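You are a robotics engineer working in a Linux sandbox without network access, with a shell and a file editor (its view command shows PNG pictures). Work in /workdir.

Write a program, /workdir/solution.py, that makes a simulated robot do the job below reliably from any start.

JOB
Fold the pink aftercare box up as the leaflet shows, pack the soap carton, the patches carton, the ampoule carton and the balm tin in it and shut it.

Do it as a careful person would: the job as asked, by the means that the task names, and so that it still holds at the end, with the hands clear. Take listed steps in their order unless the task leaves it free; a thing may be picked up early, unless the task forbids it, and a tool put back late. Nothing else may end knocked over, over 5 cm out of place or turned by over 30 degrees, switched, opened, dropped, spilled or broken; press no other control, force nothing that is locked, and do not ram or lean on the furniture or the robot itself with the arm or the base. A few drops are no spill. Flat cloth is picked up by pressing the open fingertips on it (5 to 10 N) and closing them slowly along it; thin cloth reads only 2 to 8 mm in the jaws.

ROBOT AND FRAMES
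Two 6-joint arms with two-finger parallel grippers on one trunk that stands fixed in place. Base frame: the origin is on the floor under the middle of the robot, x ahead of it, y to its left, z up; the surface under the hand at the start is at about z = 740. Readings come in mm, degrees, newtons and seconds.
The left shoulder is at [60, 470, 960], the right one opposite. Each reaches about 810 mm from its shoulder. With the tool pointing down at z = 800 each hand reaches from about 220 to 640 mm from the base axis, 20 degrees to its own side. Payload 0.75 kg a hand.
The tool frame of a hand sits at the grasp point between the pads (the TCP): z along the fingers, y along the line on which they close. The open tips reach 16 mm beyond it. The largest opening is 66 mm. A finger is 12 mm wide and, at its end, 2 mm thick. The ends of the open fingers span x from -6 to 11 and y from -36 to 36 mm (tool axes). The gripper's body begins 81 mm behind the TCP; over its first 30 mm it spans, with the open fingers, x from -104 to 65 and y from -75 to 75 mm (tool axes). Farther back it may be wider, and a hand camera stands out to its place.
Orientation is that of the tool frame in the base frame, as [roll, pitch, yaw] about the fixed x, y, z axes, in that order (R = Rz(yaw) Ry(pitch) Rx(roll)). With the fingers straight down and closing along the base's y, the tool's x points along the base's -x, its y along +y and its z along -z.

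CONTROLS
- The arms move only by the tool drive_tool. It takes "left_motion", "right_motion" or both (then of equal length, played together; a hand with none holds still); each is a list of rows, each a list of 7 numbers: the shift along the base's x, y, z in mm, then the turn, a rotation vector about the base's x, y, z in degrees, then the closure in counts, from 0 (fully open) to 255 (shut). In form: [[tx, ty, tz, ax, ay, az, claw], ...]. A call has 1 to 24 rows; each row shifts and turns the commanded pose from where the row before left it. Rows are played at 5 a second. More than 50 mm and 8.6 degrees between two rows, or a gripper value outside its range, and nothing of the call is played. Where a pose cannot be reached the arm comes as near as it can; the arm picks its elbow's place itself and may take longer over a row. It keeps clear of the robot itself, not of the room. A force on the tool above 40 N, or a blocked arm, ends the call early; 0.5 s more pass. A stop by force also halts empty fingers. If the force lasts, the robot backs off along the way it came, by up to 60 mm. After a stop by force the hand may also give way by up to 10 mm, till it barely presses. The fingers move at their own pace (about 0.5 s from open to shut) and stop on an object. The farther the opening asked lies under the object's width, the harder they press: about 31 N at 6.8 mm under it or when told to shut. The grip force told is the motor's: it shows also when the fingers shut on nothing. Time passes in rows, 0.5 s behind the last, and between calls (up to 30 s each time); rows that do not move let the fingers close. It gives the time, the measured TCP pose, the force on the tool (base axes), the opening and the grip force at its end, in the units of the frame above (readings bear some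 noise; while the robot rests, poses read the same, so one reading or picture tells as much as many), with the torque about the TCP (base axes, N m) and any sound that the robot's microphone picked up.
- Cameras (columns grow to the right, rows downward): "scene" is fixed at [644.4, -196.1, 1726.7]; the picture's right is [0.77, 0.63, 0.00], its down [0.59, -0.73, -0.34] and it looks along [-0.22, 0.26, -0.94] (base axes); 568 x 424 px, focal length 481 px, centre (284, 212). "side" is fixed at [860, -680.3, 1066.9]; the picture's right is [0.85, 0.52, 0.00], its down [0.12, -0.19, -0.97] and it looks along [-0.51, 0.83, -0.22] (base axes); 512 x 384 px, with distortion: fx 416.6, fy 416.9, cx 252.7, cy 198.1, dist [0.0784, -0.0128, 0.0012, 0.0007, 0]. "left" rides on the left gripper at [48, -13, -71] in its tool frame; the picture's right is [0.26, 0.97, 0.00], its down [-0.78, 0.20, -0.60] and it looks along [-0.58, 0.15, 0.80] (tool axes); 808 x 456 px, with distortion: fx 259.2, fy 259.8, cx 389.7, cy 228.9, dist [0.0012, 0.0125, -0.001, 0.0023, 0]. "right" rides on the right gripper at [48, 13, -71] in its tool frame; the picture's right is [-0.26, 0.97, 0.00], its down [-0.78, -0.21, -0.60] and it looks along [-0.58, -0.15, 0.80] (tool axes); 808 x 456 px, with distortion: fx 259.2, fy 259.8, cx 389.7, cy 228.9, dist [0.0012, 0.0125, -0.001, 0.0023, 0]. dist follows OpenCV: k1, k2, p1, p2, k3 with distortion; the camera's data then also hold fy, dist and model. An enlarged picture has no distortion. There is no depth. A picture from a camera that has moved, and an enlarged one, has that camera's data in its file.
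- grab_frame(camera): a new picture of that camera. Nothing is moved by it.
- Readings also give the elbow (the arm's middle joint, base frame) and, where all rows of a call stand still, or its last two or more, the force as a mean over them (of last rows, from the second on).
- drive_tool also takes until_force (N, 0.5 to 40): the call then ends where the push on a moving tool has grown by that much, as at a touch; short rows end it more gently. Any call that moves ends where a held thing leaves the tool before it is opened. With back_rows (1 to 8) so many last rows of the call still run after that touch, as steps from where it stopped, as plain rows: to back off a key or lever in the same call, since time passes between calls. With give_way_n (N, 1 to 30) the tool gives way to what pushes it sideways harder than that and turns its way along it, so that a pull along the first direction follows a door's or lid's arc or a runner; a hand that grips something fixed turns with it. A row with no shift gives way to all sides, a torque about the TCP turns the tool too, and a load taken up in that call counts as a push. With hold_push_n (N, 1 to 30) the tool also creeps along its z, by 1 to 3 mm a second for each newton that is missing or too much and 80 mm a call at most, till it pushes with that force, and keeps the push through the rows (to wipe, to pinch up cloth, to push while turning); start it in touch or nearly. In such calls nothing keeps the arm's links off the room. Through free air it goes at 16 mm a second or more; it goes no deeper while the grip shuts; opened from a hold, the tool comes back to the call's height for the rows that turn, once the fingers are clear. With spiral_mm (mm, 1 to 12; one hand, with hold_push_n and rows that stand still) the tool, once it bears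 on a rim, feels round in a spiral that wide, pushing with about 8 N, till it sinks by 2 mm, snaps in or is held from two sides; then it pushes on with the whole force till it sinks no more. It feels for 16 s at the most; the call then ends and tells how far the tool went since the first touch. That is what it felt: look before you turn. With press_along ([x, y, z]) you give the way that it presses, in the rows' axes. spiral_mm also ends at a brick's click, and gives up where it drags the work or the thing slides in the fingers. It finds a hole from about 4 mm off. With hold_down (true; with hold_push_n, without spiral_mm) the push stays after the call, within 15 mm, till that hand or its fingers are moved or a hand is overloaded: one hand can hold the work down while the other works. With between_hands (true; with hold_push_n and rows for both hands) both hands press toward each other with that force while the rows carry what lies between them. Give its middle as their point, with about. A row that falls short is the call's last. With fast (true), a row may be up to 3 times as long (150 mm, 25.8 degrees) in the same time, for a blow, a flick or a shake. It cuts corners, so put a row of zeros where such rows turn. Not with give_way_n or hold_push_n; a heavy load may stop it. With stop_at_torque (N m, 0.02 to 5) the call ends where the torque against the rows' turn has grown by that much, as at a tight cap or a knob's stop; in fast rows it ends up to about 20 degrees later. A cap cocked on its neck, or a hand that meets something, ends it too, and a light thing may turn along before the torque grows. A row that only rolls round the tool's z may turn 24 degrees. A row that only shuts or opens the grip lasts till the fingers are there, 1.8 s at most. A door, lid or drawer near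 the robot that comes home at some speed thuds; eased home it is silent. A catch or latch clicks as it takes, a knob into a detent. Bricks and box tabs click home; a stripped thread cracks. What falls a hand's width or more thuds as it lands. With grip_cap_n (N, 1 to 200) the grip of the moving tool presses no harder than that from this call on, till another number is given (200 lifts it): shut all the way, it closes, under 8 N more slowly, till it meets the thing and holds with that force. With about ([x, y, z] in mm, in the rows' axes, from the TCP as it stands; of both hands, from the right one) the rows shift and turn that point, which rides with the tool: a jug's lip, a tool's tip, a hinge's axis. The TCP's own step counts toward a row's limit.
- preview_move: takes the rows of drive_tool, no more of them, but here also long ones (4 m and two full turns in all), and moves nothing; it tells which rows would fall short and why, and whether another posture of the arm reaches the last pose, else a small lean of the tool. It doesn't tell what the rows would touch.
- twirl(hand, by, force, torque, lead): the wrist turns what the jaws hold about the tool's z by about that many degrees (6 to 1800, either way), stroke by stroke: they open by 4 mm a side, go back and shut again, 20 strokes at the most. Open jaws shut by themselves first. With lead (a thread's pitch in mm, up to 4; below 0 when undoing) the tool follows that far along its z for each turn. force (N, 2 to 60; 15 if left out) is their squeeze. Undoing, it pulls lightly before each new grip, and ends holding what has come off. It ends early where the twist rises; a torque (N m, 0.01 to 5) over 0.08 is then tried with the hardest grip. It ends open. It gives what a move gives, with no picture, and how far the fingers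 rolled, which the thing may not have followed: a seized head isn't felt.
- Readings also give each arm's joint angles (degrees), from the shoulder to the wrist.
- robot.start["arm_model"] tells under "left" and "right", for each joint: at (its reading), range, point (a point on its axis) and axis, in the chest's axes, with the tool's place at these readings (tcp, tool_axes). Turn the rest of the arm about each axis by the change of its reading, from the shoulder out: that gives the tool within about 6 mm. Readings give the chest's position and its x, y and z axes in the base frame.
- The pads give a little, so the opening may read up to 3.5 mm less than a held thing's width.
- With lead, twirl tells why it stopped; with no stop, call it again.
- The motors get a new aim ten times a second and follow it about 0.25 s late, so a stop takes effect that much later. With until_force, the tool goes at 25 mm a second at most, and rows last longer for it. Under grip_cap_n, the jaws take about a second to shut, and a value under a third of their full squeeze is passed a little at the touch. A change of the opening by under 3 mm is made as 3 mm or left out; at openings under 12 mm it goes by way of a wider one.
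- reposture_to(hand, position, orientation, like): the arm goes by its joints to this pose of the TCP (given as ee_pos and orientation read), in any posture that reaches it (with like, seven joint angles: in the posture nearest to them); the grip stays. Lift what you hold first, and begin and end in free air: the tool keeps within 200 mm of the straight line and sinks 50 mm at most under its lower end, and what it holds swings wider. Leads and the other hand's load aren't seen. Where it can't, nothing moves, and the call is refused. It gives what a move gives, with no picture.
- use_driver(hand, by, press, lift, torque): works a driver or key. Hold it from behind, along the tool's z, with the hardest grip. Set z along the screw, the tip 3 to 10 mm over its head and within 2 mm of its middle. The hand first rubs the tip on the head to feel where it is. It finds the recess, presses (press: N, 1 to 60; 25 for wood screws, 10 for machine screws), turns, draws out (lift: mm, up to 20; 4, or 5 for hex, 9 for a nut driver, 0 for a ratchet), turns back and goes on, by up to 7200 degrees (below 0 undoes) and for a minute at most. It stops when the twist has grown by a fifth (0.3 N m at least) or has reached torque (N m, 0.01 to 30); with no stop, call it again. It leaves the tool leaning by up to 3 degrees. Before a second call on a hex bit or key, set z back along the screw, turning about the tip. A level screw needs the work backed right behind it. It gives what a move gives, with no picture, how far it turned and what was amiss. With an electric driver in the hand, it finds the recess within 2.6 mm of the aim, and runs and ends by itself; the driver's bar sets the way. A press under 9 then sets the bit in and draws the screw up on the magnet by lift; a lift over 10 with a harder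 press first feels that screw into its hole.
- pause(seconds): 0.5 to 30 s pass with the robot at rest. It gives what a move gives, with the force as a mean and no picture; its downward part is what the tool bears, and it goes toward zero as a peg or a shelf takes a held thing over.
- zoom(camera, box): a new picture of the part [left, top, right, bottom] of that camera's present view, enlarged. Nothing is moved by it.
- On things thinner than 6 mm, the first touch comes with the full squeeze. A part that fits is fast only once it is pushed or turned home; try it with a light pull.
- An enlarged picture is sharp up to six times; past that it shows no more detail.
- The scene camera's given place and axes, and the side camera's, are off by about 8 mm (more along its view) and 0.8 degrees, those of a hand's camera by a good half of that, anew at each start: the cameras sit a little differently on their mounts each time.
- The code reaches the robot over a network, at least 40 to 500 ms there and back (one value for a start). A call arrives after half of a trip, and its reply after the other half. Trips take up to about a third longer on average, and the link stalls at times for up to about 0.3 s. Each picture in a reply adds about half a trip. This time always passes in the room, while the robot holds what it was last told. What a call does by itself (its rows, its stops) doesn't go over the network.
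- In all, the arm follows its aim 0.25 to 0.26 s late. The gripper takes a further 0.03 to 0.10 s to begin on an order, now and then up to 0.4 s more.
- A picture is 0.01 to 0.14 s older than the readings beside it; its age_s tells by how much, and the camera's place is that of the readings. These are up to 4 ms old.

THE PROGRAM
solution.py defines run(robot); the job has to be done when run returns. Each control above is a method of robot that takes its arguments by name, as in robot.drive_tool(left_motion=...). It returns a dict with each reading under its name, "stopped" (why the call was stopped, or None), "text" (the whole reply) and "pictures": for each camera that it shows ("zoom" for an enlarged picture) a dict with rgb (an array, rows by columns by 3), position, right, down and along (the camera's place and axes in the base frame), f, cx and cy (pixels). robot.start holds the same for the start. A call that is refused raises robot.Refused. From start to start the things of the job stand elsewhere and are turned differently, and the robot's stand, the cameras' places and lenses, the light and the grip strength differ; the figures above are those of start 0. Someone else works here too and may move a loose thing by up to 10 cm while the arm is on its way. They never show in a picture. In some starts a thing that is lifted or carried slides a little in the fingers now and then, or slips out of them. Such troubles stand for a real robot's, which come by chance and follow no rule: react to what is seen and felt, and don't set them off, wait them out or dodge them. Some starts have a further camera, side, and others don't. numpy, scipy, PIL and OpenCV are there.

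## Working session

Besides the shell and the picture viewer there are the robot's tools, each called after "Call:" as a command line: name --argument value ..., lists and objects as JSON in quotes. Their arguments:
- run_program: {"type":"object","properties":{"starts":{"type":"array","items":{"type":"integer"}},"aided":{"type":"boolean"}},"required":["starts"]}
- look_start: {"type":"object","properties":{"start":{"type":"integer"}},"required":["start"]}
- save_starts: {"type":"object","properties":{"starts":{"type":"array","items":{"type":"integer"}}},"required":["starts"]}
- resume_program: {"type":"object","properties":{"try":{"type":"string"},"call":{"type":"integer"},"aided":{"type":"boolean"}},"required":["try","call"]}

Start 0 reads:
clock: 0.0
left_ee_pos: [265.2, 115.4, 1065.8]
left_orientation: [178.9, -0.7, 179.8]
left_wrist_force: [-0.1, 0.0, -0.1]
left_ft_torque: [-0.03, -0.01, 0.02]
left_gripper_width: 66.0
left_grip_force: 0.1
left_joint angles: [59.9, 10.9, 0.0, 74.9, 0.1, 95.5, 59.6]
left_elbow: [117.8, 369.9, 1243.1]
right_ee_pos: [332.2, -116.3, 998.7]
right_orientation: [-178.8, -0.9, -179.7]
right_wrist_force: [-0.1, 0.9, 0.0]
right_ft_torque: [0.03, 0.0, -0.01]
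right_gripper_width: 66.0
right_grip_force: 0.0
right_joint angles: [52.4, 18.7, 0.0, 76.4, 0.0, 86.4, 52.1]
right_elbow: [153.0, -349.0, 1225.0]
chest position: [-0.1, -0.1, 960.0]
chest axes: [[1.0, -0.0002, 0.0], [0.0002, 1.0, 0.0], [0.0, 0.0, 1.0]]
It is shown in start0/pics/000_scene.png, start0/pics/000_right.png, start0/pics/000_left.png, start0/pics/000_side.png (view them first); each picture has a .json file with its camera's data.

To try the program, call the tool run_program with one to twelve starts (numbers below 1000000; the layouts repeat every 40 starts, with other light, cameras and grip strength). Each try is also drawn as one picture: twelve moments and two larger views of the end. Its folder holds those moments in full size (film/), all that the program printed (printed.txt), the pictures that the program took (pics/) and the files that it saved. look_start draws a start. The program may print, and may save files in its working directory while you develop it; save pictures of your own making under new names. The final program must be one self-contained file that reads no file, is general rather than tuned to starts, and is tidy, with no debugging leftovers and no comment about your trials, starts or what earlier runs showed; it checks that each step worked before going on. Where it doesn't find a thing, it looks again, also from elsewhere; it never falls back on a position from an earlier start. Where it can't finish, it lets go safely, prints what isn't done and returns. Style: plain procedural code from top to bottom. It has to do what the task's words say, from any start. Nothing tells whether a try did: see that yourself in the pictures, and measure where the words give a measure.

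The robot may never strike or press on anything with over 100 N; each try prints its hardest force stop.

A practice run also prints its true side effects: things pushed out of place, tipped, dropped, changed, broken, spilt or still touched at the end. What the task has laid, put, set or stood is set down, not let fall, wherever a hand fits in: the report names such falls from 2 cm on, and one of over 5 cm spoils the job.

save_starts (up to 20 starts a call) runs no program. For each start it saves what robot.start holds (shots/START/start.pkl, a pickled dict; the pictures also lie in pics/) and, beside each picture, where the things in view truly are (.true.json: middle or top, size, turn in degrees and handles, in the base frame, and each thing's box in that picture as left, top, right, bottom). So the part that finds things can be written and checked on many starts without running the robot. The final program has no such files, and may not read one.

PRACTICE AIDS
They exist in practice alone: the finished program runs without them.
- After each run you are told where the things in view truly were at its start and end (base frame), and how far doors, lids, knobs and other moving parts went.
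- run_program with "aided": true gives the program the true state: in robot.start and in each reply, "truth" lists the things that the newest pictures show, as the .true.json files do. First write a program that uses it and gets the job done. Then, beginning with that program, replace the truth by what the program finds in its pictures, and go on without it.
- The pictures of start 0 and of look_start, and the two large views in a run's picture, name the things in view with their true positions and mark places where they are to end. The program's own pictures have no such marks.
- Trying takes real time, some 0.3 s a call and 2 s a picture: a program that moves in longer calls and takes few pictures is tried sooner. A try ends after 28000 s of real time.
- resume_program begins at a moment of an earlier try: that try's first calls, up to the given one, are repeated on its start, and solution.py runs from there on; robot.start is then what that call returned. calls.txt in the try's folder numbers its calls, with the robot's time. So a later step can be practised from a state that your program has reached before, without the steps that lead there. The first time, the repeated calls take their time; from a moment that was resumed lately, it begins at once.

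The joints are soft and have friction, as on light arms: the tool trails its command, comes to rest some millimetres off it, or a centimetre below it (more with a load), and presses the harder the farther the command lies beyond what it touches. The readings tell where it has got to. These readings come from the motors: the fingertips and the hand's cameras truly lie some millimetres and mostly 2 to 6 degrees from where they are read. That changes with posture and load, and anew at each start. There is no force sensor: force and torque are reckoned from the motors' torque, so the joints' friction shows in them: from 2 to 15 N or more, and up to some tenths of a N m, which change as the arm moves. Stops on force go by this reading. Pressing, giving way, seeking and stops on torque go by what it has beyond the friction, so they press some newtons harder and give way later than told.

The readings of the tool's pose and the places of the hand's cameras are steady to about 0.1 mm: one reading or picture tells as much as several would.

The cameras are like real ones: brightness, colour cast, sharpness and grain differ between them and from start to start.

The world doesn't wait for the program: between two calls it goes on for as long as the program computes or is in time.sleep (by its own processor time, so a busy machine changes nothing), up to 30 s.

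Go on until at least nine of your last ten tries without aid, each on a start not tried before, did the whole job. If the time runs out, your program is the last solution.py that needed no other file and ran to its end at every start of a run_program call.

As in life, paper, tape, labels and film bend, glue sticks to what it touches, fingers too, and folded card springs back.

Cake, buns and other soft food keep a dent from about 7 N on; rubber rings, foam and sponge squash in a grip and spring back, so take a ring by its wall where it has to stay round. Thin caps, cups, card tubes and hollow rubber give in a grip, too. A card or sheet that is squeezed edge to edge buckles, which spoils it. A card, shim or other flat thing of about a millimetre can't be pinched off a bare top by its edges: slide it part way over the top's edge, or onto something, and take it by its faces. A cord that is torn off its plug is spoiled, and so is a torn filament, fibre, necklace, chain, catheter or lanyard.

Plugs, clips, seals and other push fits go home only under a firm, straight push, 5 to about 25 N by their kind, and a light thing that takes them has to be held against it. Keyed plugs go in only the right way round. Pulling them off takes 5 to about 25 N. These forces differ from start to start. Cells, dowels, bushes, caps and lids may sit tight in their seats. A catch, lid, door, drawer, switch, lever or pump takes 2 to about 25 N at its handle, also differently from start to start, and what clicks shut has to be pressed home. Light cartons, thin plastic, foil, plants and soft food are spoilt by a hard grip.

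```bash
cd /workdir; ls -laR . | head -50; for f in start0/pics/*.json; do echo $f; cat $f; echo; done; nproc; free -g
```

```text
.:
total 16
drwxr-xr-x  4 agent agent 4096 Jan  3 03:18 .
drwxr-xr-x 22 root  root  4096 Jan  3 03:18 ..
drwxr-xr-x  2 agent agent 4096 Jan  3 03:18 pics
drwxr-xr-x  3 agent agent 4096 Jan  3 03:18 start0

./pics:
total 8
drwxr-xr-x 2 agent agent 4096 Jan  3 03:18 .
drwxr-xr-x 4 agent agent 4096 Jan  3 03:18 ..

./start0:
total 12
drwxr-xr-x 3 agent agent 4096 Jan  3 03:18 .
drwxr-xr-x 4 agent agent 4096 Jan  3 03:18 ..
drwxr-xr-x 2 agent agent 4096 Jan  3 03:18 pics

./start0/pics:
total 1592
drwxr-xr-x 2 agent agent   4096 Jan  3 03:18 .
drwxr-xr-x 3 agent agent   4096 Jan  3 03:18 ..
-rw-r--r-- 1 agent agent    271 Jan  1  1970 000_left.json
-rw-r--r-- 1 agent agent 486104 Jan  1  1970 000_left.png
-rw-r--r-- 1 agent agent    275 Jan  1  1970 000_right.json
-rw-r--r-- 1 agent agent 434630 Jan  1  1970 000_right.png
-rw-r--r-- 1 agent agent    195 Jan  1  1970 000_scene.json
-rw-r--r-- 1 agent agent 408066 Jan  1  1970 000_scene.png
-rw-r--r-- 1 agent agent    273 Jan  1  1970 000_side.json
-rw-r--r-- 1 agent agent 266404 Jan  1  1970 000_side.png
start0/pics/000_left.json
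{"position": [217.8, 102.5, 1136.7], "right": [-0.2517, 0.9676, 0.0217], "down": [0.783, 0.1905, 0.592], "along": [0.5687, 0.1661, -0.8056], "f": 259.2, "cx": 389.7, "cy": 228.9, "fy": 259.8, "dist": [0.0012, 0.0125, -0.001, 0.0023, 0], "model": "radial", "age_s": 0.018}
start0/pics/000_right.json
{"position": [285.8, -102.7, 1070.4], "right": [0.251, 0.9677, -0.0233], "down": [0.7856, -0.1896, 0.5891], "along": [0.5657, -0.1662, -0.8078], "f": 259.2, "cx": 389.7, "cy": 228.9, "fy": 259.8, "dist": [0.0012, 0.0125, -0.001, 0.0023, 0], "model": "radial", "age_s": 0.024}
start0/pics/000_scene.json
{"position": [644.4, -196.1, 1726.7], "right": [0.7748, 0.6323, 0.0], "down": [0.5944, -0.7284, -0.3407], "along": [-0.2154, 0.264, -0.9402], "f": 480.6, "cx": 284.0, "cy": 212.0, "age_s": 0.042}
start0/pics/000_side.json
{"position": [860.0, -680.3, 1066.9], "right": [0.8532, 0.5216, 0.0], "down": [0.1168, -0.191, -0.9746], "along": [-0.5084, 0.8315, -0.2239], "f": 416.6, "cx": 252.7, "cy": 198.1, "fy": 416.9, "dist": [0.0784, -0.0128, 0.0012, 0.0007, 0], "model": "radial", "age_s": 0.021}
2
               total        used        free      shared  buff/cache   available
Mem:               3           0           3           0           0           3
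Swap:              0           0           0
```

View /workdir/start0/pics/000_scene.png

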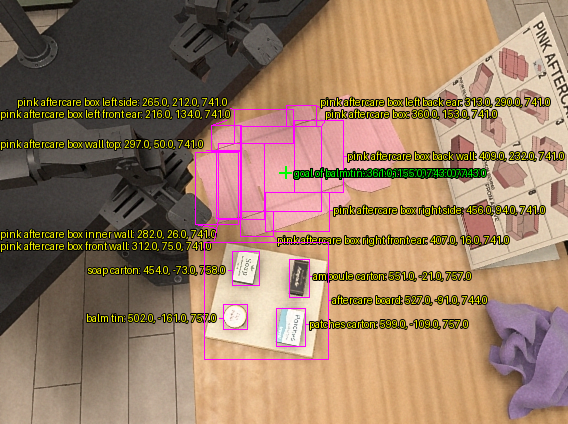

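View /workdir/start0/pics/000_right.png

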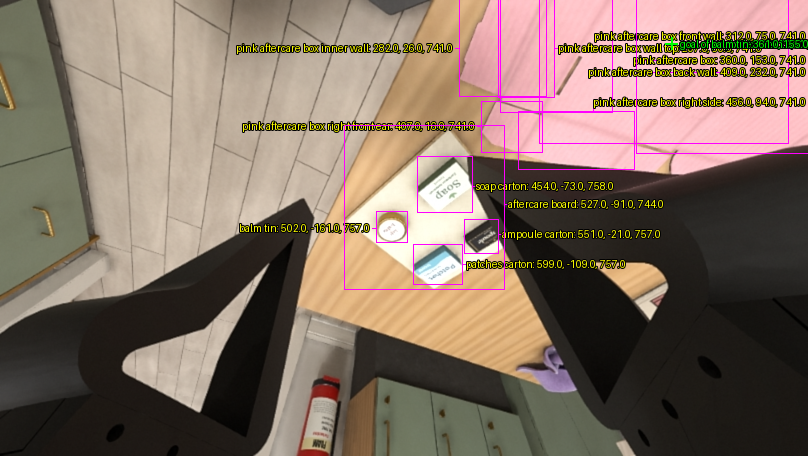

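View /workdir/start0/pics/000_left.png

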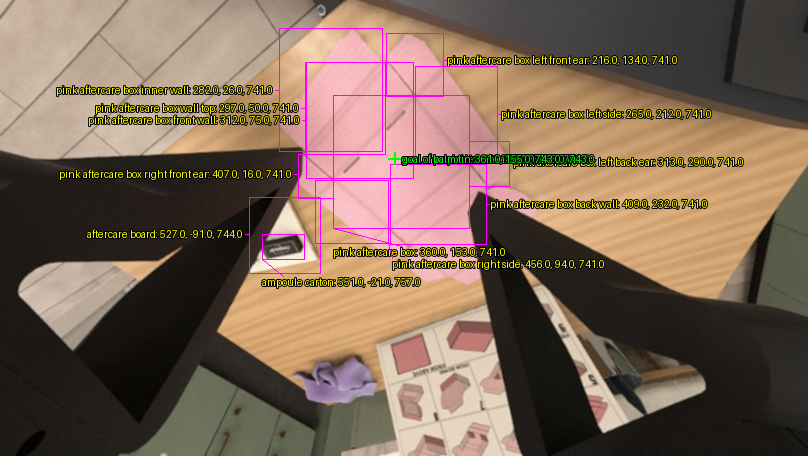

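View /workdir/start0/pics/000_side.png

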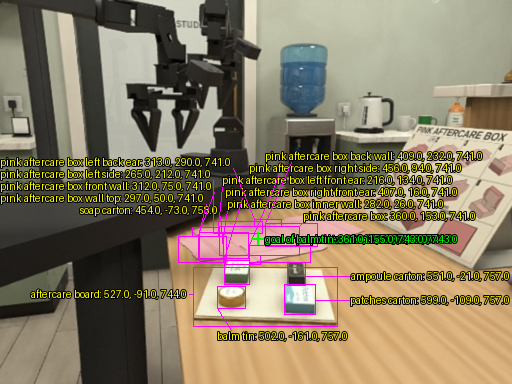

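Call:
save_starts --starts '[0,1,2,3,4,5,6,7,8,9,10,11,12,13,14,15,16,17,18,19]'

```text
shots/0: start.pkl, pics/000_scene.true.json, pics/000_right.true.json, pics/000_left.true.json, pics/000_side.true.json
shots/1: start.pkl, pics/000_scene.true.json, pics/000_right.true.json, pics/000_left.true.json, pics/000_side.true.json
shots/2: start.pkl, pics/000_scene.true.json, pics/000_right.true.json, pics/000_left.true.json, pics/000_side.true.json
shots/3: start.pkl, pics/000_scene.true.json, pics/000_right.true.json, pics/000_left.true.json, pics/000_side.true.json
shots/4: start.pkl, pics/000_scene.true.json, pics/000_right.true.json, pics/000_left.true.json, pics/000_side.true.json
shots/5: start.pkl, pics/000_scene.true.json, pics/000_right.true.json, pics/000_left.true.json, pics/000_side.true.json
shots/6: start.pkl, pics/000_scene.true.json, pics/000_right.true.json, pics/000_left.true.json, pics/000_side.true.json
shots/7: start.pkl, pics/000_scene.true.json, pics/000_right.true.json, pics/000_left.true.json, pics/000_side.true.json
shots/8: start.pkl, pics/000_scene.true.json, pics/000_right.true.json, pics/000_left.true.json, pics/000_side.true.json
shots/9: start.pkl, pics/000_scene.true.json, pics/000_right.true.json, pics/000_left.true.json, pics/000_side.true.json
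shots/10: start.pkl, pics/000_scene.true.json, pics/000_right.true.json, pics/000_left.true.json, pics/000_side.true.json
shots/11: start.pkl, pics/000_scene.true.json, pics/000_right.true.json, pics/000_left.true.json, pics/000_side.true.json
shots/12: start.pkl, pics/000_scene.true.json, pics/000_right.true.json, pics/000_left.true.json, pics/000_side.true.json
shots/13: start.pkl, pics/000_scene.true.json, pics/000_right.true.json, pics/000_left.true.json, pics/000_side.true.json
shots/14: start.pkl, pics/000_scene.true.json, pics/000_right.true.json, pics/000_left.true.json, pics/000_side.true.json
shots/15: start.pkl, pics/000_scene.true.json, pics/000_right.true.json, pics/000_left.true.json, pics/000_side.true.json
shots/16: start.pkl, pics/000_scene.true.json, pics/000_right.true.json, pics/000_left.true.json, pics/000_side.true.json
shots/17: start.pkl, pics/000_scene.true.json, pics/000_right.true.json, pics/000_left.true.json, pics/000_side.true.json
shots/18: start.pkl, pics/000_scene.true.json, pics/000_right.true.json, pics/000_left.true.json, pics/000_side.true.json
shots/19: start.pkl, pics/000_scene.true.json, pics/000_right.true.json, pics/000_left.true.json, pics/000_side.true.json
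```

Call:
save_starts --starts '[20,21,22,23,24,25,26,27,28,29,30,31,32,33,34,35,36,37,38,39]'

```text
shots/20: start.pkl, pics/000_scene.true.json, pics/000_right.true.json, pics/000_left.true.json, pics/000_side.true.json
shots/21: start.pkl, pics/000_scene.true.json, pics/000_right.true.json, pics/000_left.true.json, pics/000_side.true.json
shots/22: start.pkl, pics/000_scene.true.json, pics/000_right.true.json, pics/000_left.true.json, pics/000_side.true.json
shots/23: start.pkl, pics/000_scene.true.json, pics/000_right.true.json, pics/000_left.true.json, pics/000_side.true.json
shots/24: start.pkl, pics/000_scene.true.json, pics/000_right.true.json, pics/000_left.true.json, pics/000_side.true.json
shots/25: start.pkl, pics/000_scene.true.json, pics/000_right.true.json, pics/000_left.true.json, pics/000_side.true.json
shots/26: start.pkl, pics/000_scene.true.json, pics/000_right.true.json, pics/000_left.true.json, pics/000_side.true.json
shots/27: start.pkl, pics/000_scene.true.json, pics/000_right.true.json, pics/000_left.true.json, pics/000_side.true.json
shots/28: start.pkl, pics/000_scene.true.json, pics/000_right.true.json, pics/000_left.true.json, pics/000_side.true.json
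shots/29: start.pkl, pics/000_scene.true.json, pics/000_right.true.json, pics/000_left.true.json, pics/000_side.true.json
shots/30: start.pkl, pics/000_scene.true.json, pics/000_right.true.json, pics/000_left.true.json, pics/000_side.true.json
shots/31: start.pkl, pics/000_scene.true.json, pics/000_right.true.json, pics/000_left.true.json, pics/000_side.true.json
shots/32: start.pkl, pics/000_scene.true.json, pics/000_right.true.json, pics/000_left.true.json, pics/000_side.true.json
shots/33: start.pkl, pics/000_scene.true.json, pics/000_right.true.json, pics/000_left.true.json, pics/000_side.true.json
shots/34: start.pkl, pics/000_scene.true.json, pics/000_right.true.json, pics/000_left.true.json, pics/000_side.true.json
shots/35: start.pkl, pics/000_scene.true.json, pics/000_right.true.json, pics/000_left.true.json, pics/000_side.true.json
shots/36: start.pkl, pics/000_scene.true.json, pics/000_right.true.json, pics/000_left.true.json, pics/000_side.true.json
shots/37: start.pkl, pics/000_scene.true.json, pics/000_right.true.json, pics/000_left.true.json, pics/000_side.true.json
shots/38: start.pkl, pics/000_scene.true.json, pics/000_right.true.json, pics/000_left.true.json, pics/000_side.true.json
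shots/39: start.pkl, pics/000_scene.true.json, pics/000_right.true.json, pics/000_left.true.json, pics/000_side.true.json
```

```bash
cd /workdir; ls -R shots/0; cat shots/0/pics/000_scene.true.json; python3 -c "
import pickle
s=pickle.load(open('shots/0/start.pkl','rb'))
for k,v in s.items():
    if k=='pictures':
        for c,p in v.items(): print(c,{a:(b if a!='rgb' else b.shape) for a,b in p.items()})
    else: print(k,':',v)
"; python3 --version; pip list 2>/dev/null
```

```text
shots/0:
pics
start.pkl

shots/0/pics:
000_left.json
000_left.png
000_left.true.json
000_right.json
000_right.png
000_right.true.json
000_scene.json
000_scene.png
000_scene.true.json
000_side.json
000_side.png
000_side.true.json
{"time_s": 0.0, "things": [{"name": "pink aftercare box", "centre": [360.0, 153.0, 741.0], "size": [173.0, 133.0, 3.0], "yaw": -32.0, "tilt": 0, "foot_top_z": [740.0, 743.0], "box": [240, 126, 321, 211]}, {"name": "soap carton", "centre": [454.0, -73.0, 758.0], "size": [62.0, 42.0, 20.0], "yaw": -62.0, "tilt": 0, "foot_top_z": [748.0, 768.0], "box": [232, 251, 259, 285]}, {"name": "pink aftercare box inside", "top": [361.0, 155.0, 743.0], "size": [146.0, 96.0], "yaw": -32.0}, {"name": "patches carton", "centre": [599.0, -109.0, 757.0], "size": [66.0, 46.0, 18.0], "yaw": -62.0, "tilt": 0, "foot_top_z": [748.0, 766.0], "box": [276, 308, 305, 346]}, {"name": "ampoule carton", "centre": [551.0, -21.0, 757.0], "size": [70.0, 30.0, 19.0], "yaw": -62.0, "tilt": 0, "foot_top_z": [748.0, 767.0], "box": [289, 259, 309, 297]}, {"name": "balm tin", "centre": [502.0, -161.0, 757.0], "size": [46.0, 46.0, 18.0], "yaw": -62.0, "tilt": 0, "foot_top_z": [748.0, 766.0], "box": [223, 304, 247, 329]}, {"name": "pink aftercare box inner wall", "centre": [282.0, 26.0, 741.0], "handles":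 [[273.0, 12.0, 741.0]], "moves": "turns", "axis": [-0.85, 0.53, 0.0], "pivot": [295.0, 48.0, 741.0], "now": -0.0, "shut_open": [90.0, 0.0], "box": [195, 152, 238, 224]}, {"name": "pink aftercare box right front ear", "centre": [407.0, 16.0, 741.0], "handles": [[391.0, -1.0, 741.0]], "moves": "turns", "axis": [-0.85, 0.53, 0.0], "pivot": [423.0, 40.0, 741.0], "now": -0.0, "shut_open": [90.0, 0.0], "box": [240, 211, 273, 236]}, {"name": "pink aftercare box wall top", "centre": [297.0, 50.0, 741.0], "moves": "turns", "axis": [-0.85, 0.53, 0.0], "pivot": [299.0, 53.0, 741.0], "now": -0.0, "shut_open": [90.0, 0.0], "box": [216, 151, 241, 218]}, {"name": "pink aftercare box front wall", "centre": [312.0, 75.0, 741.0], "moves": "turns", "axis": [-0.85, 0.53, 0.0], "pivot": [325.0, 97.0, 741.0], "now": -0.0, "shut_open": [90.0, 0.0], "box": [218, 143, 264, 219]}, {"name": "aftercare board", "centre": [527.0, -91.0, 744.0], "size": [200.0, 220.0, 8.0], "yaw": -62.0, "tilt": 0, "foot_top_z": [740.0, 748.0], "box": [204, 242, 328, 359]}, {"name": "pink aftercare box left front ear", "centre": [216.0, 134.0, 741.0], "handles": [[213.0, 109.0, 741.0]], "moves": "turns", "axis": [-0.85, 0.53, 0.0], "pivot": [231.0, 159.0, 741.0], "now": -0.0, "shut_open": [90.0, 0.0], "box": [211, 125, 241, 150]}, {"name": "pink aftercare box left side", "centre": [265.0, 212.0, 741.0], "moves": "turns", "axis": [0.53, 0.85, 0.0], "pivot": [287.0, 199.0, 741.0], "now": -0.0, "shut_open": [90.0, 0.0], "box": [234, 109, 293, 143]}, {"name": "pink aftercare box right side", "centre": [456.0, 94.0, 741.0], "moves": "turns", "axis": [-0.53, -0.85, 0.0], "pivot": [434.0, 108.0, 741.0], "now": -0.0, "shut_open": [90.0, 0.0], "box": [265, 192, 329, 231]}, {"name": "pink aftercare box left back ear", "centre":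 [313.0, 290.0, 741.0], "handles": [[334.0, 304.0, 741.0]], "moves": "turns", "axis": [0.85, -0.53, 0.0], "pivot": [298.0, 266.0, 741.0], "now": 0.0, "shut_open": [90.0, 0.0], "box": [286, 105, 316, 126]}, {"name": "pink aftercare box back wall", "centre": [409.0, 232.0, 741.0], "moves": "turns", "axis": [0.85, -0.53, 0.0], "pivot": [395.0, 210.0, 741.0], "now": -0.0, "shut_open": [90.0, 0.0], "box": [294, 120, 343, 192]}]}stopped : None
text : clock: 0.0
left_ee_pos: [265.2, 115.4, 1065.8]
left_orientation: [178.9, -0.7, 179.8]
left_wrist_force: [-0.1, 0.0, -0.1]
left_ft_torque: [-0.03, -0.01, 0.02]
left_gripper_width: 66.0
left_grip_force: 0.1
left_joint angles: [59.9, 10.9, 0.0, 74.9, 0.1, 95.5, 59.6]
left_elbow: [117.8, 369.9, 1243.1]
right_ee_pos: [332.2, -116.3, 998.7]
right_orientation: [-178.8, -0.9, -179.7]
right_wrist_force: [-0.1, 0.9, 0.0]
right_ft_torque: [0.03, 0.0, -0.01]
right_gripper_width: 66.0
right_grip_force: 0.0
right_joint angles: [52.4, 18.7, 0.0, 76.4, 0.0, 86.4, 52.1]
right_elbow: [153.0, -349.0, 1225.0]
chest position: [-0.1, -0.1, 960.0]
chest axes: [[1.0, -0.0002, 0.0], [0.0002, 1.0, 0.0], [0.0, 0.0, 1.0]]
clock : 0.0
left_ee_pos : [265.2, 115.4, 1065.8]
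left_orientation : [178.9, -0.7, 179.8]
left_wrist_force : [-0.1, 0.0, -0.1]
left_ft_torque : [-0.03, -0.01, 0.02]
left_gripper_width : 66.0
left_grip_force : 0.1
left_joint angles : [59.9, 10.9, 0.0, 74.9, 0.1, 95.5, 59.6]
left_elbow : [117.8, 369.9, 1243.1]
right_ee_pos : [332.2, -116.3, 998.7]
right_orientation : [-178.8, -0.9, -179.7]
right_wrist_force : [-0.1, 0.9, 0.0]
right_ft_torque : [0.03, 0.0, -0.01]
right_gripper_width : 66.0
right_grip_force : 0.0
right_joint angles : [52.4, 18.7, 0.0, 76.4, 0.0, 86.4, 52.1]
right_elbow : [153.0, -349.0, 1225.0]
chest position : [-0.1, -0.1, 960.0]
chest axes : [[1.0, -0.0002, 0.0], [0.0002, 1.0, 0.0], [0.0, 0.0, 1.0]]
scene {'position': array([ 644.4, -196.1, 1726.7]), 'right': array([0.7748, 0.6323, 0.    ]), 'down': array([ 0.5944, -0.7284, -0.3407]), 'along': array([-0.2154,  0.264 , -0.9402]), 'f': 480.6, 'cx': 284.0, 'cy': 212.0, 'age_s': 0.042, 'rgb': (424, 568, 3)}
right {'position': array([ 285.8, -102.7, 1070.4]), 'right': array([ 0.251 ,  0.9677, -0.0233]), 'down': array([ 0.7856, -0.1896,  0.5891]), 'along': array([ 0.5657, -0.1662, -0.8078]), 'f': 259.2, 'cx': 389.7, 'cy': 228.9, 'fy': 259.8, 'dist': array([ 0.0012,  0.0125, -0.001 ,  0.0023,  0.    ]), 'model': 'radial', 'age_s': 0.024, 'rgb': (456, 808, 3)}
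left {'position': array([ 217.8,  102.5, 1136.7]), 'right': array([-0.2517,  0.9676,  0.0217]), 'down': array([0.783 , 0.1905, 0.592 ]), 'along': array([ 0.5687,  0.1661, -0.8056]), 'f': 259.2, 'cx': 389.7, 'cy': 228.9, 'fy': 259.8, 'dist': array([ 0.0012,  0.0125, -0.001 ,  0.0023,  0.    ]), 'model': 'radial', 'age_s': 0.018, 'rgb': (456, 808, 3)}
side {'position': array([ 860. , -680.3, 1066.9]), 'right': array([0.8532, 0.5216, 0.    ]), 'down': array([ 0.1168, -0.191 , -0.9746]), 'along': array([-0.5084,  0.8315, -0.2239]), 'f': 416.6, 'cx': 252.7, 'cy': 198.1, 'fy': 416.9, 'dist': array([ 0.0784, -0.0128,  0.0012,  0.0007,  0.    ]), 'model': 'radial', 'age_s': 0.021, 'rgb': (384, 512, 3)}
arm_model : {'left': {'at': [59.88, 10.86, 0.0, 74.91, 0.06, 95.55, 59.6], 'range': [[-175.0, 175.0], [-104.0, 70.0], [0.0, 0.0], [2.0, 178.0], [-175.0, 175.0], [-105.0, 126.0], [-175.0, 175.0]], 'point': [[60.0, 470.0, -48.0], [60.0, 470.0, 0.0], [60.0, 470.0, 0.0], [117.7, 370.5, 283.4], [217.8, 198.0, 298.1], [267.9, 111.7, 305.5], [266.5, 113.8, 200.8]], 'axis': [[0.0, 0.0, -1.0], [0.865, 0.5018, 0.0], [0.0, 0.0, 0.0], [0.865, 0.5018, 0.0], [-0.5005, 0.8626, -0.0736], [0.865, 0.5018, -0.0011], [0.0126, -0.0195, 0.9997]], 'slides': [False, False, False, False, False, False, False], 'tcp': [265.4, 115.6, 105.8], 'tool_axes': [[-0.9999, 0.0041, 0.0119], [0.0043, 0.9998, 0.0194], [-0.0118, 0.0194, -0.9997]]}, 'right': {'at': [52.41, 18.73, 0.0, 76.38, 0.03, 86.4, 52.07], 'range': [[-175.0, 175.0], [-104.0, 70.0], [0.0, 0.0], [2.0, 178.0], [-175.0, 175.0], [-105.0, 126.0], [-175.0, 175.0]], 'point': [[60.0, -470.0, -48.1], [60.0, -470.0, 0.0], [60.0, -470.0, 0.0], [153.2, -349.0, 265.0], [274.7, -191.1, 247.2], [335.5, -112.2, 238.3], [333.7, -114.4, 133.6]], 'axis': [[0.0, 0.0, 1.0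], [-0.7923, 0.6101, 0.0], [0.0, 0.0, 0.0], [-0.7923, 0.6101, 0.0], [0.6077, 0.7892, -0.089], [-0.7923, 0.6101, 0.0005], [-0.0164, -0.0205, -0.9997]], 'slides': [False, False, False, False, False, False, False], 'tcp': [332.3, -116.3, 38.6], 'tool_axes': [[-0.9999, -0.0049, 0.0158], [-0.0053, 0.9998, -0.0204], [-0.0157, -0.0205, -0.9997]]}}
Python 3.13.15
```

```bash
cd /workdir; python3 -c "
import json,glob,pickle,numpy as np
for s in range(40):
    th={}
    for f in glob.glob(f'shots/{s}/pics/*.true.json'):
        for t in json.load(open(f))['things']: th[t['name']]=t
    st=pickle.load(open(f'shots/{s}/start.pkl','rb'))
    b=th['pink aftercare box']; 
    def g(n): 
        t=th.get(n)
        return (t['centre'][:2],t['size'],t['yaw']) if t else None
    print(s,b['centre'],b['size'],b['yaw'],'board',g('aftercare board'),list(st['pictures']),st['pictures']['scene']['position'], round(st['pictures']['scene']['f']))
    print('    ',g('soap carton'),g('patches carton'),g('ampoule carton'),g('balm tin'))
names=set()
for f in glob.glob('shots/*/pics/*.true.json'):
    for t in json.load(open(f))['things']: names.add(t['name'])
print(names)
"
python3 -c "
from PIL import Image
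W=568;H=424
for k in range(4):
    im=Image.new('RGB',(W*3,H*4))
    for i in range(10):
        im.paste(Image.open(f'shots/{k*10+i}/pics/000_scene.png'),((i%3)*W,(i//3)*H))
    im.save(f'/tmp/sheet{k}.png')
"
python3 -c "import numpy,scipy,cv2;print(numpy.__version__,scipy.__version__,cv2.__version__)"; python3 -c "import matplotlib; print(matplotlib.__version__)"; python3 -c "import mujoco"
```

```text
0 [360.0, 153.0, 741.0] [173.0, 133.0, 3.0] -32.0 board ([527.0, -91.0], [200.0, 220.0, 8.0], -62.0) ['scene', 'right', 'left', 'side'] [ 644.4 -196.1 1726.7] 481
     ([454.0, -73.0], [62.0, 42.0, 20.0], -62.0) ([599.0, -109.0], [66.0, 46.0, 18.0], -62.0) ([551.0, -21.0], [70.0, 30.0, 19.0], -62.0) ([502.0, -161.0], [46.0, 46.0, 18.0], -62.0)
1 [326.0, 136.0, 741.0] [173.0, 133.0, 3.0] -58.0 board None ['scene', 'right', 'left', 'side'] [ 440.4 -236.5 1751.4] 372
     ([455.0, -70.0], [62.0, 42.0, 20.0], -49.0) ([603.0, -73.0], [66.0, 46.0, 18.0], -49.0) ([537.0, 2.0], [70.0, 30.0, 19.0], -49.0) ([521.0, -146.0], [46.0, 46.0, 18.0], -49.0)
2 [293.0, 150.0, 741.0] [173.0, 133.0, 3.0] -52.0 board ([543.0, -77.0], [200.0, 220.0, 8.0], -44.0) ['scene', 'right', 'left', 'side'] [ 283.3 -188.9 2119.2] 538
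     ([469.0, -81.0], [62.0, 42.0, 20.0], -44.0) ([617.0, -72.0], [66.0, 46.0, 18.0], -44.0) ([546.0, -3.0], [70.0, 30.0, 19.0], -44.0) ([541.0, -151.0], [46.0, 46.0, 18.0], -44.0)
3 [300.0, 139.0, 741.0] [173.0, 133.0, 3.0] -65.0 board None ['scene', 'right', 'left', 'side'] [ 409.   -31.  1803.4] 352
     ([444.0, -77.0], [62.0, 42.0, 20.0], -57.0) ([591.0, -102.0], [66.0, 46.0, 18.0], -57.0) ([537.0, -18.0], [70.0, 30.0, 19.0], -57.0) ([498.0, -161.0], [46.0, 46.0, 18.0], -57.0)
4 [357.0, 155.0, 741.0] [173.0, 133.0, 3.0] -40.0 board ([552.0, -92.0], [200.0, 220.0, 8.0], -49.0) ['scene', 'right', 'left', 'side'] [ 514.  -138.7 1772.3] 373
     ([477.0, -90.0], [62.0, 42.0, 20.0], -49.0) ([626.0, -93.0], [66.0, 46.0, 18.0], -49.0) ([560.0, -18.0], [70.0, 30.0, 19.0], -49.0) ([543.0, -165.0], [46.0, 46.0, 18.0], -49.0)
5 [338.0, 89.0, 741.0] [173.0, 133.0, 3.0] -21.0 board None ['scene', 'right', 'left', 'side'] [ 497.4 -511.8 1920.2] 548
     ([477.0, -87.0], [62.0, 42.0, 20.0], -48.0) ([626.0, -88.0], [66.0, 46.0, 18.0], -48.0) ([559.0, -13.0], [70.0, 30.0, 19.0], -48.0) ([544.0, -161.0], [46.0, 46.0, 18.0], -48.0)
6 [324.0, 99.0, 741.0] [173.0, 133.0, 3.0] -21.0 board None ['scene', 'right', 'left', 'side'] [ -14.7  191.2 2098.6] 582
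     ([466.0, -103.0], [62.0, 42.0, 20.0], -33.0) ([610.0, -66.0], [66.0, 46.0, 18.0], -33.0) ([526.0, -11.0], [70.0, 30.0, 19.0], -33.0) ([549.0, -158.0], [46.0, 46.0, 18.0], -33.0)
7 [324.0, 109.0, 741.0] [173.0, 133.0, 3.0] -37.0 board None ['scene', 'right', 'left', 'side'] [ 402.1   38.  1826.2] 420
     ([486.0, -103.0], [62.0, 42.0, 20.0], -46.0) ([634.0, -97.0], [66.0, 46.0, 18.0], -46.0) ([564.0, -26.0], [70.0, 30.0, 19.0], -46.0) ([556.0, -174.0], [46.0, 46.0, 18.0], -46.0)
8 [329.0, 149.0, 741.0] [173.0, 133.0, 3.0] -51.0 board None ['scene', 'right', 'left', 'side'] [ 215.8 -120.9 1793.2] 472
     ([471.0, -97.0], [62.0, 42.0, 20.0], -32.0) ([614.0, -56.0], [66.0, 46.0, 18.0], -32.0) ([529.0, -3.0], [70.0, 30.0, 19.0], -32.0) ([556.0, -149.0], [46.0, 46.0, 18.0], -32.0)
9 [319.0, 158.0, 741.0] [173.0, 133.0, 3.0] -20.0 board None ['scene', 'right', 'left', 'side'] [ 115.4   52.  1763.8] 461
     ([477.0, -89.0], [62.0, 42.0, 20.0], -39.0) ([624.0, -66.0], [66.0, 46.0, 18.0], -39.0) ([546.0, -3.0], [70.0, 30.0, 19.0], -39.0) ([555.0, -152.0], [46.0, 46.0, 18.0], -39.0)
10 [334.0, 114.0, 741.0] [173.0, 133.0, 3.0] -63.0 board ([557.0, -86.0], [200.0, 220.0, 8.0], -49.0) ['scene', 'right', 'left', 'side'] [ 477.3  -71.6 1808.4] 358
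     ([483.0, -84.0], [62.0, 42.0, 20.0], -49.0) ([631.0, -88.0], [66.0, 46.0, 18.0], -49.0) ([566.0, -12.0], [70.0, 30.0, 19.0], -49.0) ([548.0, -160.0], [46.0, 46.0, 18.0], -49.0)
11 [328.0, 122.0, 741.0] [173.0, 133.0, 3.0] -19.0 board ([519.0, -90.0], [200.0, 220.0, 8.0], -42.0) ['scene', 'right', 'left', 'side'] [ 218.5  184.7 1787.9] 545
     ([445.0, -97.0], [62.0, 42.0, 20.0], -42.0) ([593.0, -82.0], [66.0, 46.0, 18.0], -42.0) ([519.0, -15.0], [70.0, 30.0, 19.0], -42.0) ([519.0, -164.0], [46.0, 46.0, 18.0], -42.0)
12 [319.0, 168.0, 741.0] [173.0, 133.0, 3.0] -21.0 board None ['scene', 'right', 'left', 'side'] [ 157.4   36.9 2178.1] 582
     ([472.0, -82.0], [62.0, 42.0, 20.0], -58.0) ([619.0, -107.0], [66.0, 46.0, 18.0], -58.0) ([565.0, -23.0], [70.0, 30.0, 19.0], -58.0) ([526.0, -166.0], [46.0, 46.0, 18.0], -58.0)
13 [356.0, 116.0, 741.0] [173.0, 133.0, 3.0] -48.0 board ([542.0, -82.0], [200.0, 220.0, 8.0], -48.0) ['scene', 'right', 'left', 'side'] [ 528.3 -233.  1735.3] 408
     ([468.0, -81.0], [62.0, 42.0, 20.0], -48.0) ([616.0, -83.0], [66.0, 46.0, 18.0], -48.0) ([550.0, -8.0], [70.0, 30.0, 19.0], -48.0) ([534.0, -156.0], [46.0, 46.0, 18.0], -48.0)
14 [320.0, 116.0, 741.0] [173.0, 133.0, 3.0] -22.0 board None ['scene', 'right', 'left', 'side'] [ 379.    35.8 1775.4] 396
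     ([475.0, -48.0], [62.0, 42.0, 20.0], -54.0) ([623.0, -64.0], [66.0, 46.0, 18.0], -54.0) ([563.0, 17.0], [70.0, 30.0, 19.0], -54.0) ([534.0, -129.0], [46.0, 46.0, 18.0], -54.0)
15 [341.0, 141.0, 741.0] [173.0, 133.0, 3.0] -80.0 board ([539.0, -79.0], [200.0, 220.0, 8.0], -66.0) ['scene', 'right', 'left', 'side'] [ 276.  -183.7 1723.4] 376
     ([468.0, -56.0], [62.0, 42.0, 20.0], -66.0) ([609.0, -102.0], [66.0, 46.0, 18.0], -66.0) ([568.0, -11.0], [70.0, 30.0, 19.0], -66.0) ([509.0, -147.0], [46.0, 46.0, 18.0], -66.0)
16 [357.0, 135.0, 741.0] [173.0, 133.0, 3.0] -55.0 board None ['scene', 'right', 'left', 'side'] [ 609.7 -390.2 2042. ] 582
     ([478.0, -84.0], [62.0, 42.0, 20.0], -40.0) ([625.0, -65.0], [66.0, 46.0, 18.0], -40.0) ([549.0, 0.0], [70.0, 30.0, 19.0], -40.0) ([554.0, -149.0], [46.0, 46.0, 18.0], -40.0)
17 [360.0, 121.0, 741.0] [173.0, 133.0, 3.0] -67.0 board ([524.0, -94.0], [200.0, 220.0, 8.0], -43.0) ['scene', 'right', 'left', 'side'] [ 467.7 -103.7 1788.1] 347
     ([450.0, -100.0], [62.0, 42.0, 20.0], -43.0) ([598.0, -88.0], [66.0, 46.0, 18.0], -43.0) ([525.0, -19.0], [70.0, 30.0, 19.0], -43.0) ([523.0, -168.0], [46.0, 46.0, 18.0], -43.0)
18 [315.0, 150.0, 741.0] [173.0, 133.0, 3.0] -64.0 board None ['scene', 'right', 'left', 'side'] [3.0680e+02 1.3000e+00 1.8109e+03] 449
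     ([452.0, -86.0], [62.0, 42.0, 20.0], -45.0) ([601.0, -78.0], [66.0, 46.0, 18.0], -45.0) ([530.0, -8.0], [70.0, 30.0, 19.0], -45.0) ([523.0, -156.0], [46.0, 46.0, 18.0], -45.0)
19 [367.0, 133.0, 741.0] [173.0, 133.0, 3.0] -46.0 board ([531.0, -95.0], [200.0, 220.0, 8.0], -43.0) ['scene', 'right', 'left', 'side'] [ 492.6 -178.  1775.8] 353
     ([457.0, -101.0], [62.0, 42.0, 20.0], -43.0) ([605.0, -89.0], [66.0, 46.0, 18.0], -43.0) ([533.0, -20.0], [70.0, 30.0, 19.0], -43.0) ([530.0, -169.0], [46.0, 46.0, 18.0], -43.0)
20 [322.0, 142.0, 741.0] [173.0, 133.0, 3.0] -19.0 board None ['scene', 'right', 'left', 'side'] [ 213.8  146.8 1754.4] 506
     ([475.0, -45.0], [62.0, 42.0, 20.0], -53.0) ([623.0, -60.0], [66.0, 46.0, 18.0], -53.0) ([563.0, 20.0], [70.0, 30.0, 19.0], -53.0) ([534.0, -126.0], [46.0, 46.0, 18.0], -53.0)
21 [334.0, 142.0, 741.0] [173.0, 133.0, 3.0] -44.0 board None ['scene', 'right', 'left', 'side'] [ 149.5   18.5 2076.2] 582
     ([465.0, -54.0], [62.0, 42.0, 20.0], -66.0) ([606.0, -100.0], [66.0, 46.0, 18.0], -66.0) ([565.0, -9.0], [70.0, 30.0, 19.0], -66.0) ([506.0, -145.0], [46.0, 46.0, 18.0], -66.0)
22 [315.0, 140.0, 741.0] [173.0, 133.0, 3.0] -63.0 board None ['scene', 'right', 'left', 'side'] [ 481.9 -158.  1767.6] 375
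     ([481.0, -87.0], [62.0, 42.0, 20.0], -51.0) ([629.0, -96.0], [66.0, 46.0, 18.0], -51.0) ([566.0, -18.0], [70.0, 30.0, 19.0], -51.0) ([543.0, -165.0], [46.0, 46.0, 18.0], -51.0)
23 [345.0, 94.0, 741.0] [173.0, 133.0, 3.0] -71.0 board None ['scene', 'right', 'left', 'side'] [ 177.2   28.1 2125.6] 582
     ([463.0, -67.0], [62.0, 42.0, 20.0], -65.0) ([605.0, -111.0], [66.0, 46.0, 18.0], -65.0) ([562.0, -21.0], [70.0, 30.0, 19.0], -65.0) ([505.0, -158.0], [46.0, 46.0, 18.0], -65.0)
24 [353.0, 144.0, 741.0] [173.0, 133.0, 3.0] -43.0 board None ['scene', 'right', 'left', 'side'] [ 232.9   64.1 1760.9] 477
     ([490.0, -91.0], [62.0, 42.0, 20.0], -43.0) ([639.0, -79.0], [66.0, 46.0, 18.0], -43.0) ([566.0, -11.0], [70.0, 30.0, 19.0], -43.0) ([563.0, -159.0], [46.0, 46.0, 18.0], -43.0)
25 [303.0, 161.0, 741.0] [173.0, 133.0, 3.0] -26.0 board ([540.0, -85.0], [200.0, 220.0, 8.0], -42.0) ['scene', 'right', 'left', 'side'] [ 161.3  102.4 1765.8] 455
     ([466.0, -92.0], [62.0, 42.0, 20.0], -42.0) ([614.0, -78.0], [66.0, 46.0, 18.0], -42.0) ([540.0, -11.0], [70.0, 30.0, 19.0], -42.0) ([540.0, -159.0], [46.0, 46.0, 18.0], -42.0)
26 [381.0, 126.0, 741.0] [173.0, 133.0, 3.0] -52.0 board None ['scene', 'right', 'left', 'side'] [ 371.9  -34.7 1783.2] 438
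     ([488.0, -91.0], [62.0, 42.0, 20.0], -49.0) ([637.0, -94.0], [66.0, 46.0, 18.0], -49.0) ([571.0, -18.0], [70.0, 30.0, 19.0], -49.0) ([554.0, -166.0], [46.0, 46.0, 18.0], -49.0)
27 [328.0, 99.0, 741.0] [173.0, 133.0, 3.0] -13.0 board None ['scene', 'right', 'left', 'side'] [ 136.4   48.2 2110.6] 582
     ([474.0, -85.0], [62.0, 42.0, 20.0], -43.0) ([623.0, -74.0], [66.0, 46.0, 18.0], -43.0) ([550.0, -5.0], [70.0, 30.0, 19.0], -43.0) ([547.0, -154.0], [46.0, 46.0, 18.0], -43.0)
28 [336.0, 94.0, 741.0] [173.0, 133.0, 3.0] -43.0 board ([547.0, -93.0], [200.0, 220.0, 8.0], -52.0) ['scene', 'right', 'left', 'side'] [ 307.9  -28.6 1820.4] 426
     ([473.0, -88.0], [62.0, 42.0, 20.0], -52.0) ([622.0, -99.0], [66.0, 46.0, 18.0], -52.0) ([560.0, -20.0], [70.0, 30.0, 19.0], -52.0) ([535.0, -167.0], [46.0, 46.0, 18.0], -52.0)
29 [348.0, 79.0, 741.0] [173.0, 133.0, 3.0] -26.0 board None ['scene', 'right', 'left', 'side'] [ 411.3 -101.7 1829.3] 420
     ([477.0, -112.0], [62.0, 42.0, 20.0], -39.0) ([624.0, -88.0], [66.0, 46.0, 18.0], -39.0) ([546.0, -26.0], [70.0, 30.0, 19.0], -39.0) ([555.0, -174.0], [46.0, 46.0, 18.0], -39.0)
30 [336.0, 113.0, 741.0] [173.0, 133.0, 3.0] -50.0 board None ['scene', 'right', 'left', 'side'] [ 368.4 -279.9 1773.8] 368
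     ([444.0, -91.0], [62.0, 42.0, 20.0], -51.0) ([592.0, -100.0], [66.0, 46.0, 18.0], -51.0) ([530.0, -22.0], [70.0, 30.0, 19.0], -51.0) ([506.0, -169.0], [46.0, 46.0, 18.0], -51.0)
31 [321.0, 135.0, 741.0] [173.0, 133.0, 3.0] -56.0 board ([549.0, -82.0], [200.0, 220.0, 8.0], -56.0) ['scene', 'right', 'left', 'side'] [ 478.8 -251.2 1776.5] 388
     ([476.0, -71.0], [62.0, 42.0, 20.0], -56.0) ([623.0, -93.0], [66.0, 46.0, 18.0], -56.0) ([567.0, -9.0], [70.0, 30.0, 19.0], -56.0) ([531.0, -154.0], [46.0, 46.0, 18.0], -56.0)
32 [302.0, 120.0, 741.0] [173.0, 133.0, 3.0] -35.0 board None ['scene', 'right', 'left', 'side'] [ 365.3 -185.  2003.4] 436
     ([458.0, -67.0], [62.0, 42.0, 20.0], -51.0) ([606.0, -76.0], [66.0, 46.0, 18.0], -51.0) ([544.0, 2.0], [70.0, 30.0, 19.0], -51.0) ([520.0, -144.0], [46.0, 46.0, 18.0], -51.0)
33 [294.0, 146.0, 741.0] [173.0, 133.0, 3.0] -65.0 board None ['scene', 'right', 'left', 'side'] [ 409.5  -17.3 1791.4] 338
     ([485.0, -70.0], [62.0, 42.0, 20.0], -45.0) ([633.0, -64.0], [66.0, 46.0, 18.0], -45.0) ([563.0, 8.0], [70.0, 30.0, 19.0], -45.0) ([555.0, -141.0], [46.0, 46.0, 18.0], -45.0)
34 [301.0, 154.0, 741.0] [173.0, 133.0, 3.0] -35.0 board None ['scene', 'right', 'left', 'side'] [1073.9  -87.6 1559. ] 455
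     ([433.0, -81.0], [62.0, 42.0, 20.0], -53.0) ([581.0, -96.0], [66.0, 46.0, 18.0], -53.0) ([522.0, -16.0], [70.0, 30.0, 19.0], -53.0) ([493.0, -162.0], [46.0, 46.0, 18.0], -53.0)
35 [353.0, 86.0, 741.0] [173.0, 133.0, 3.0] -52.0 board ([531.0, -86.0], [200.0, 220.0, 8.0], -50.0) ['scene', 'right', 'left', 'side'] [ 423.    15.  1810.9] 379
     ([457.0, -83.0], [62.0, 42.0, 20.0], -50.0) ([605.0, -88.0], [66.0, 46.0, 18.0], -50.0) ([541.0, -12.0], [70.0, 30.0, 19.0], -50.0) ([521.0, -159.0], [46.0, 46.0, 18.0], -50.0)
36 [361.0, 89.0, 741.0] [173.0, 133.0, 3.0] -40.0 board None ['scene', 'right', 'left', 'side'] [ 637.  -379.9 2052.3] 582
     ([485.0, -88.0], [62.0, 42.0, 20.0], -51.0) ([634.0, -95.0], [66.0, 46.0, 18.0], -51.0) ([570.0, -18.0], [70.0, 30.0, 19.0], -51.0) ([549.0, -165.0], [46.0, 46.0, 18.0], -51.0)
37 [337.0, 89.0, 741.0] [173.0, 133.0, 3.0] -21.0 board None ['scene', 'right', 'left', 'side'] [-5.8600e+01  6.0000e-01  2.0834e+03] 582
     ([477.0, -87.0], [62.0, 42.0, 20.0], -53.0) ([625.0, -102.0], [66.0, 46.0, 18.0], -53.0) ([565.0, -22.0], [70.0, 30.0, 19.0], -53.0) ([537.0, -168.0], [46.0, 46.0, 18.0], -53.0)
38 [341.0, 170.0, 741.0] [173.0, 133.0, 3.0] -36.0 board None ['scene', 'right', 'left', 'side'] [ 267.5  -66.5 2149.2] 582
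     ([453.0, -97.0], [62.0, 42.0, 20.0], -44.0) ([601.0, -88.0], [66.0, 46.0, 18.0], -44.0) ([530.0, -18.0], [70.0, 30.0, 19.0], -44.0) ([525.0, -167.0], [46.0, 46.0, 18.0], -44.0)
39 [321.0, 155.0, 741.0] [173.0, 133.0, 3.0] -27.0 board None ['scene', 'right', 'left', 'side'] [ 491.5 -156.5 1787.1] 397
     ([446.0, -72.0], [62.0, 42.0, 20.0], -57.0) ([593.0, -95.0], [66.0, 46.0, 18.0], -57.0) ([538.0, -12.0], [70.0, 30.0, 19.0], -57.0) ([501.0, -156.0], [46.0, 46.0, 18.0], -57.0)
{'pink aftercare box', 'pink aftercare box right front ear', 'pink aftercare box left front ear', 'pink aftercare box wall top', 'pink aftercare box front wall', 'pink aftercare box lid', 'pink aftercare box back wall', 'ampoule carton', 'pink aftercare box left back ear', 'pink aftercare box left side', 'pink aftercare box lid flap', 'patches carton', 'pink aftercare box right back ear', 'pink aftercare box inner wall', 'balm tin', 'aftercare board', 'soap carton', 'pink aftercare box inside', 'pink aftercare box left lid wing', 'pink aftercare box right lid wing', 'pink aftercare box right side'}
2.3.5 1.16.1 4.12.0Traceback (most recent call last):
  File "<string>", line 1, in <module>
    import matplotlib; print(matplotlib.__version__)
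    ^^^^^^^^^^^^^^^^^
ModuleNotFoundError: No module named 'matplotlib'
```

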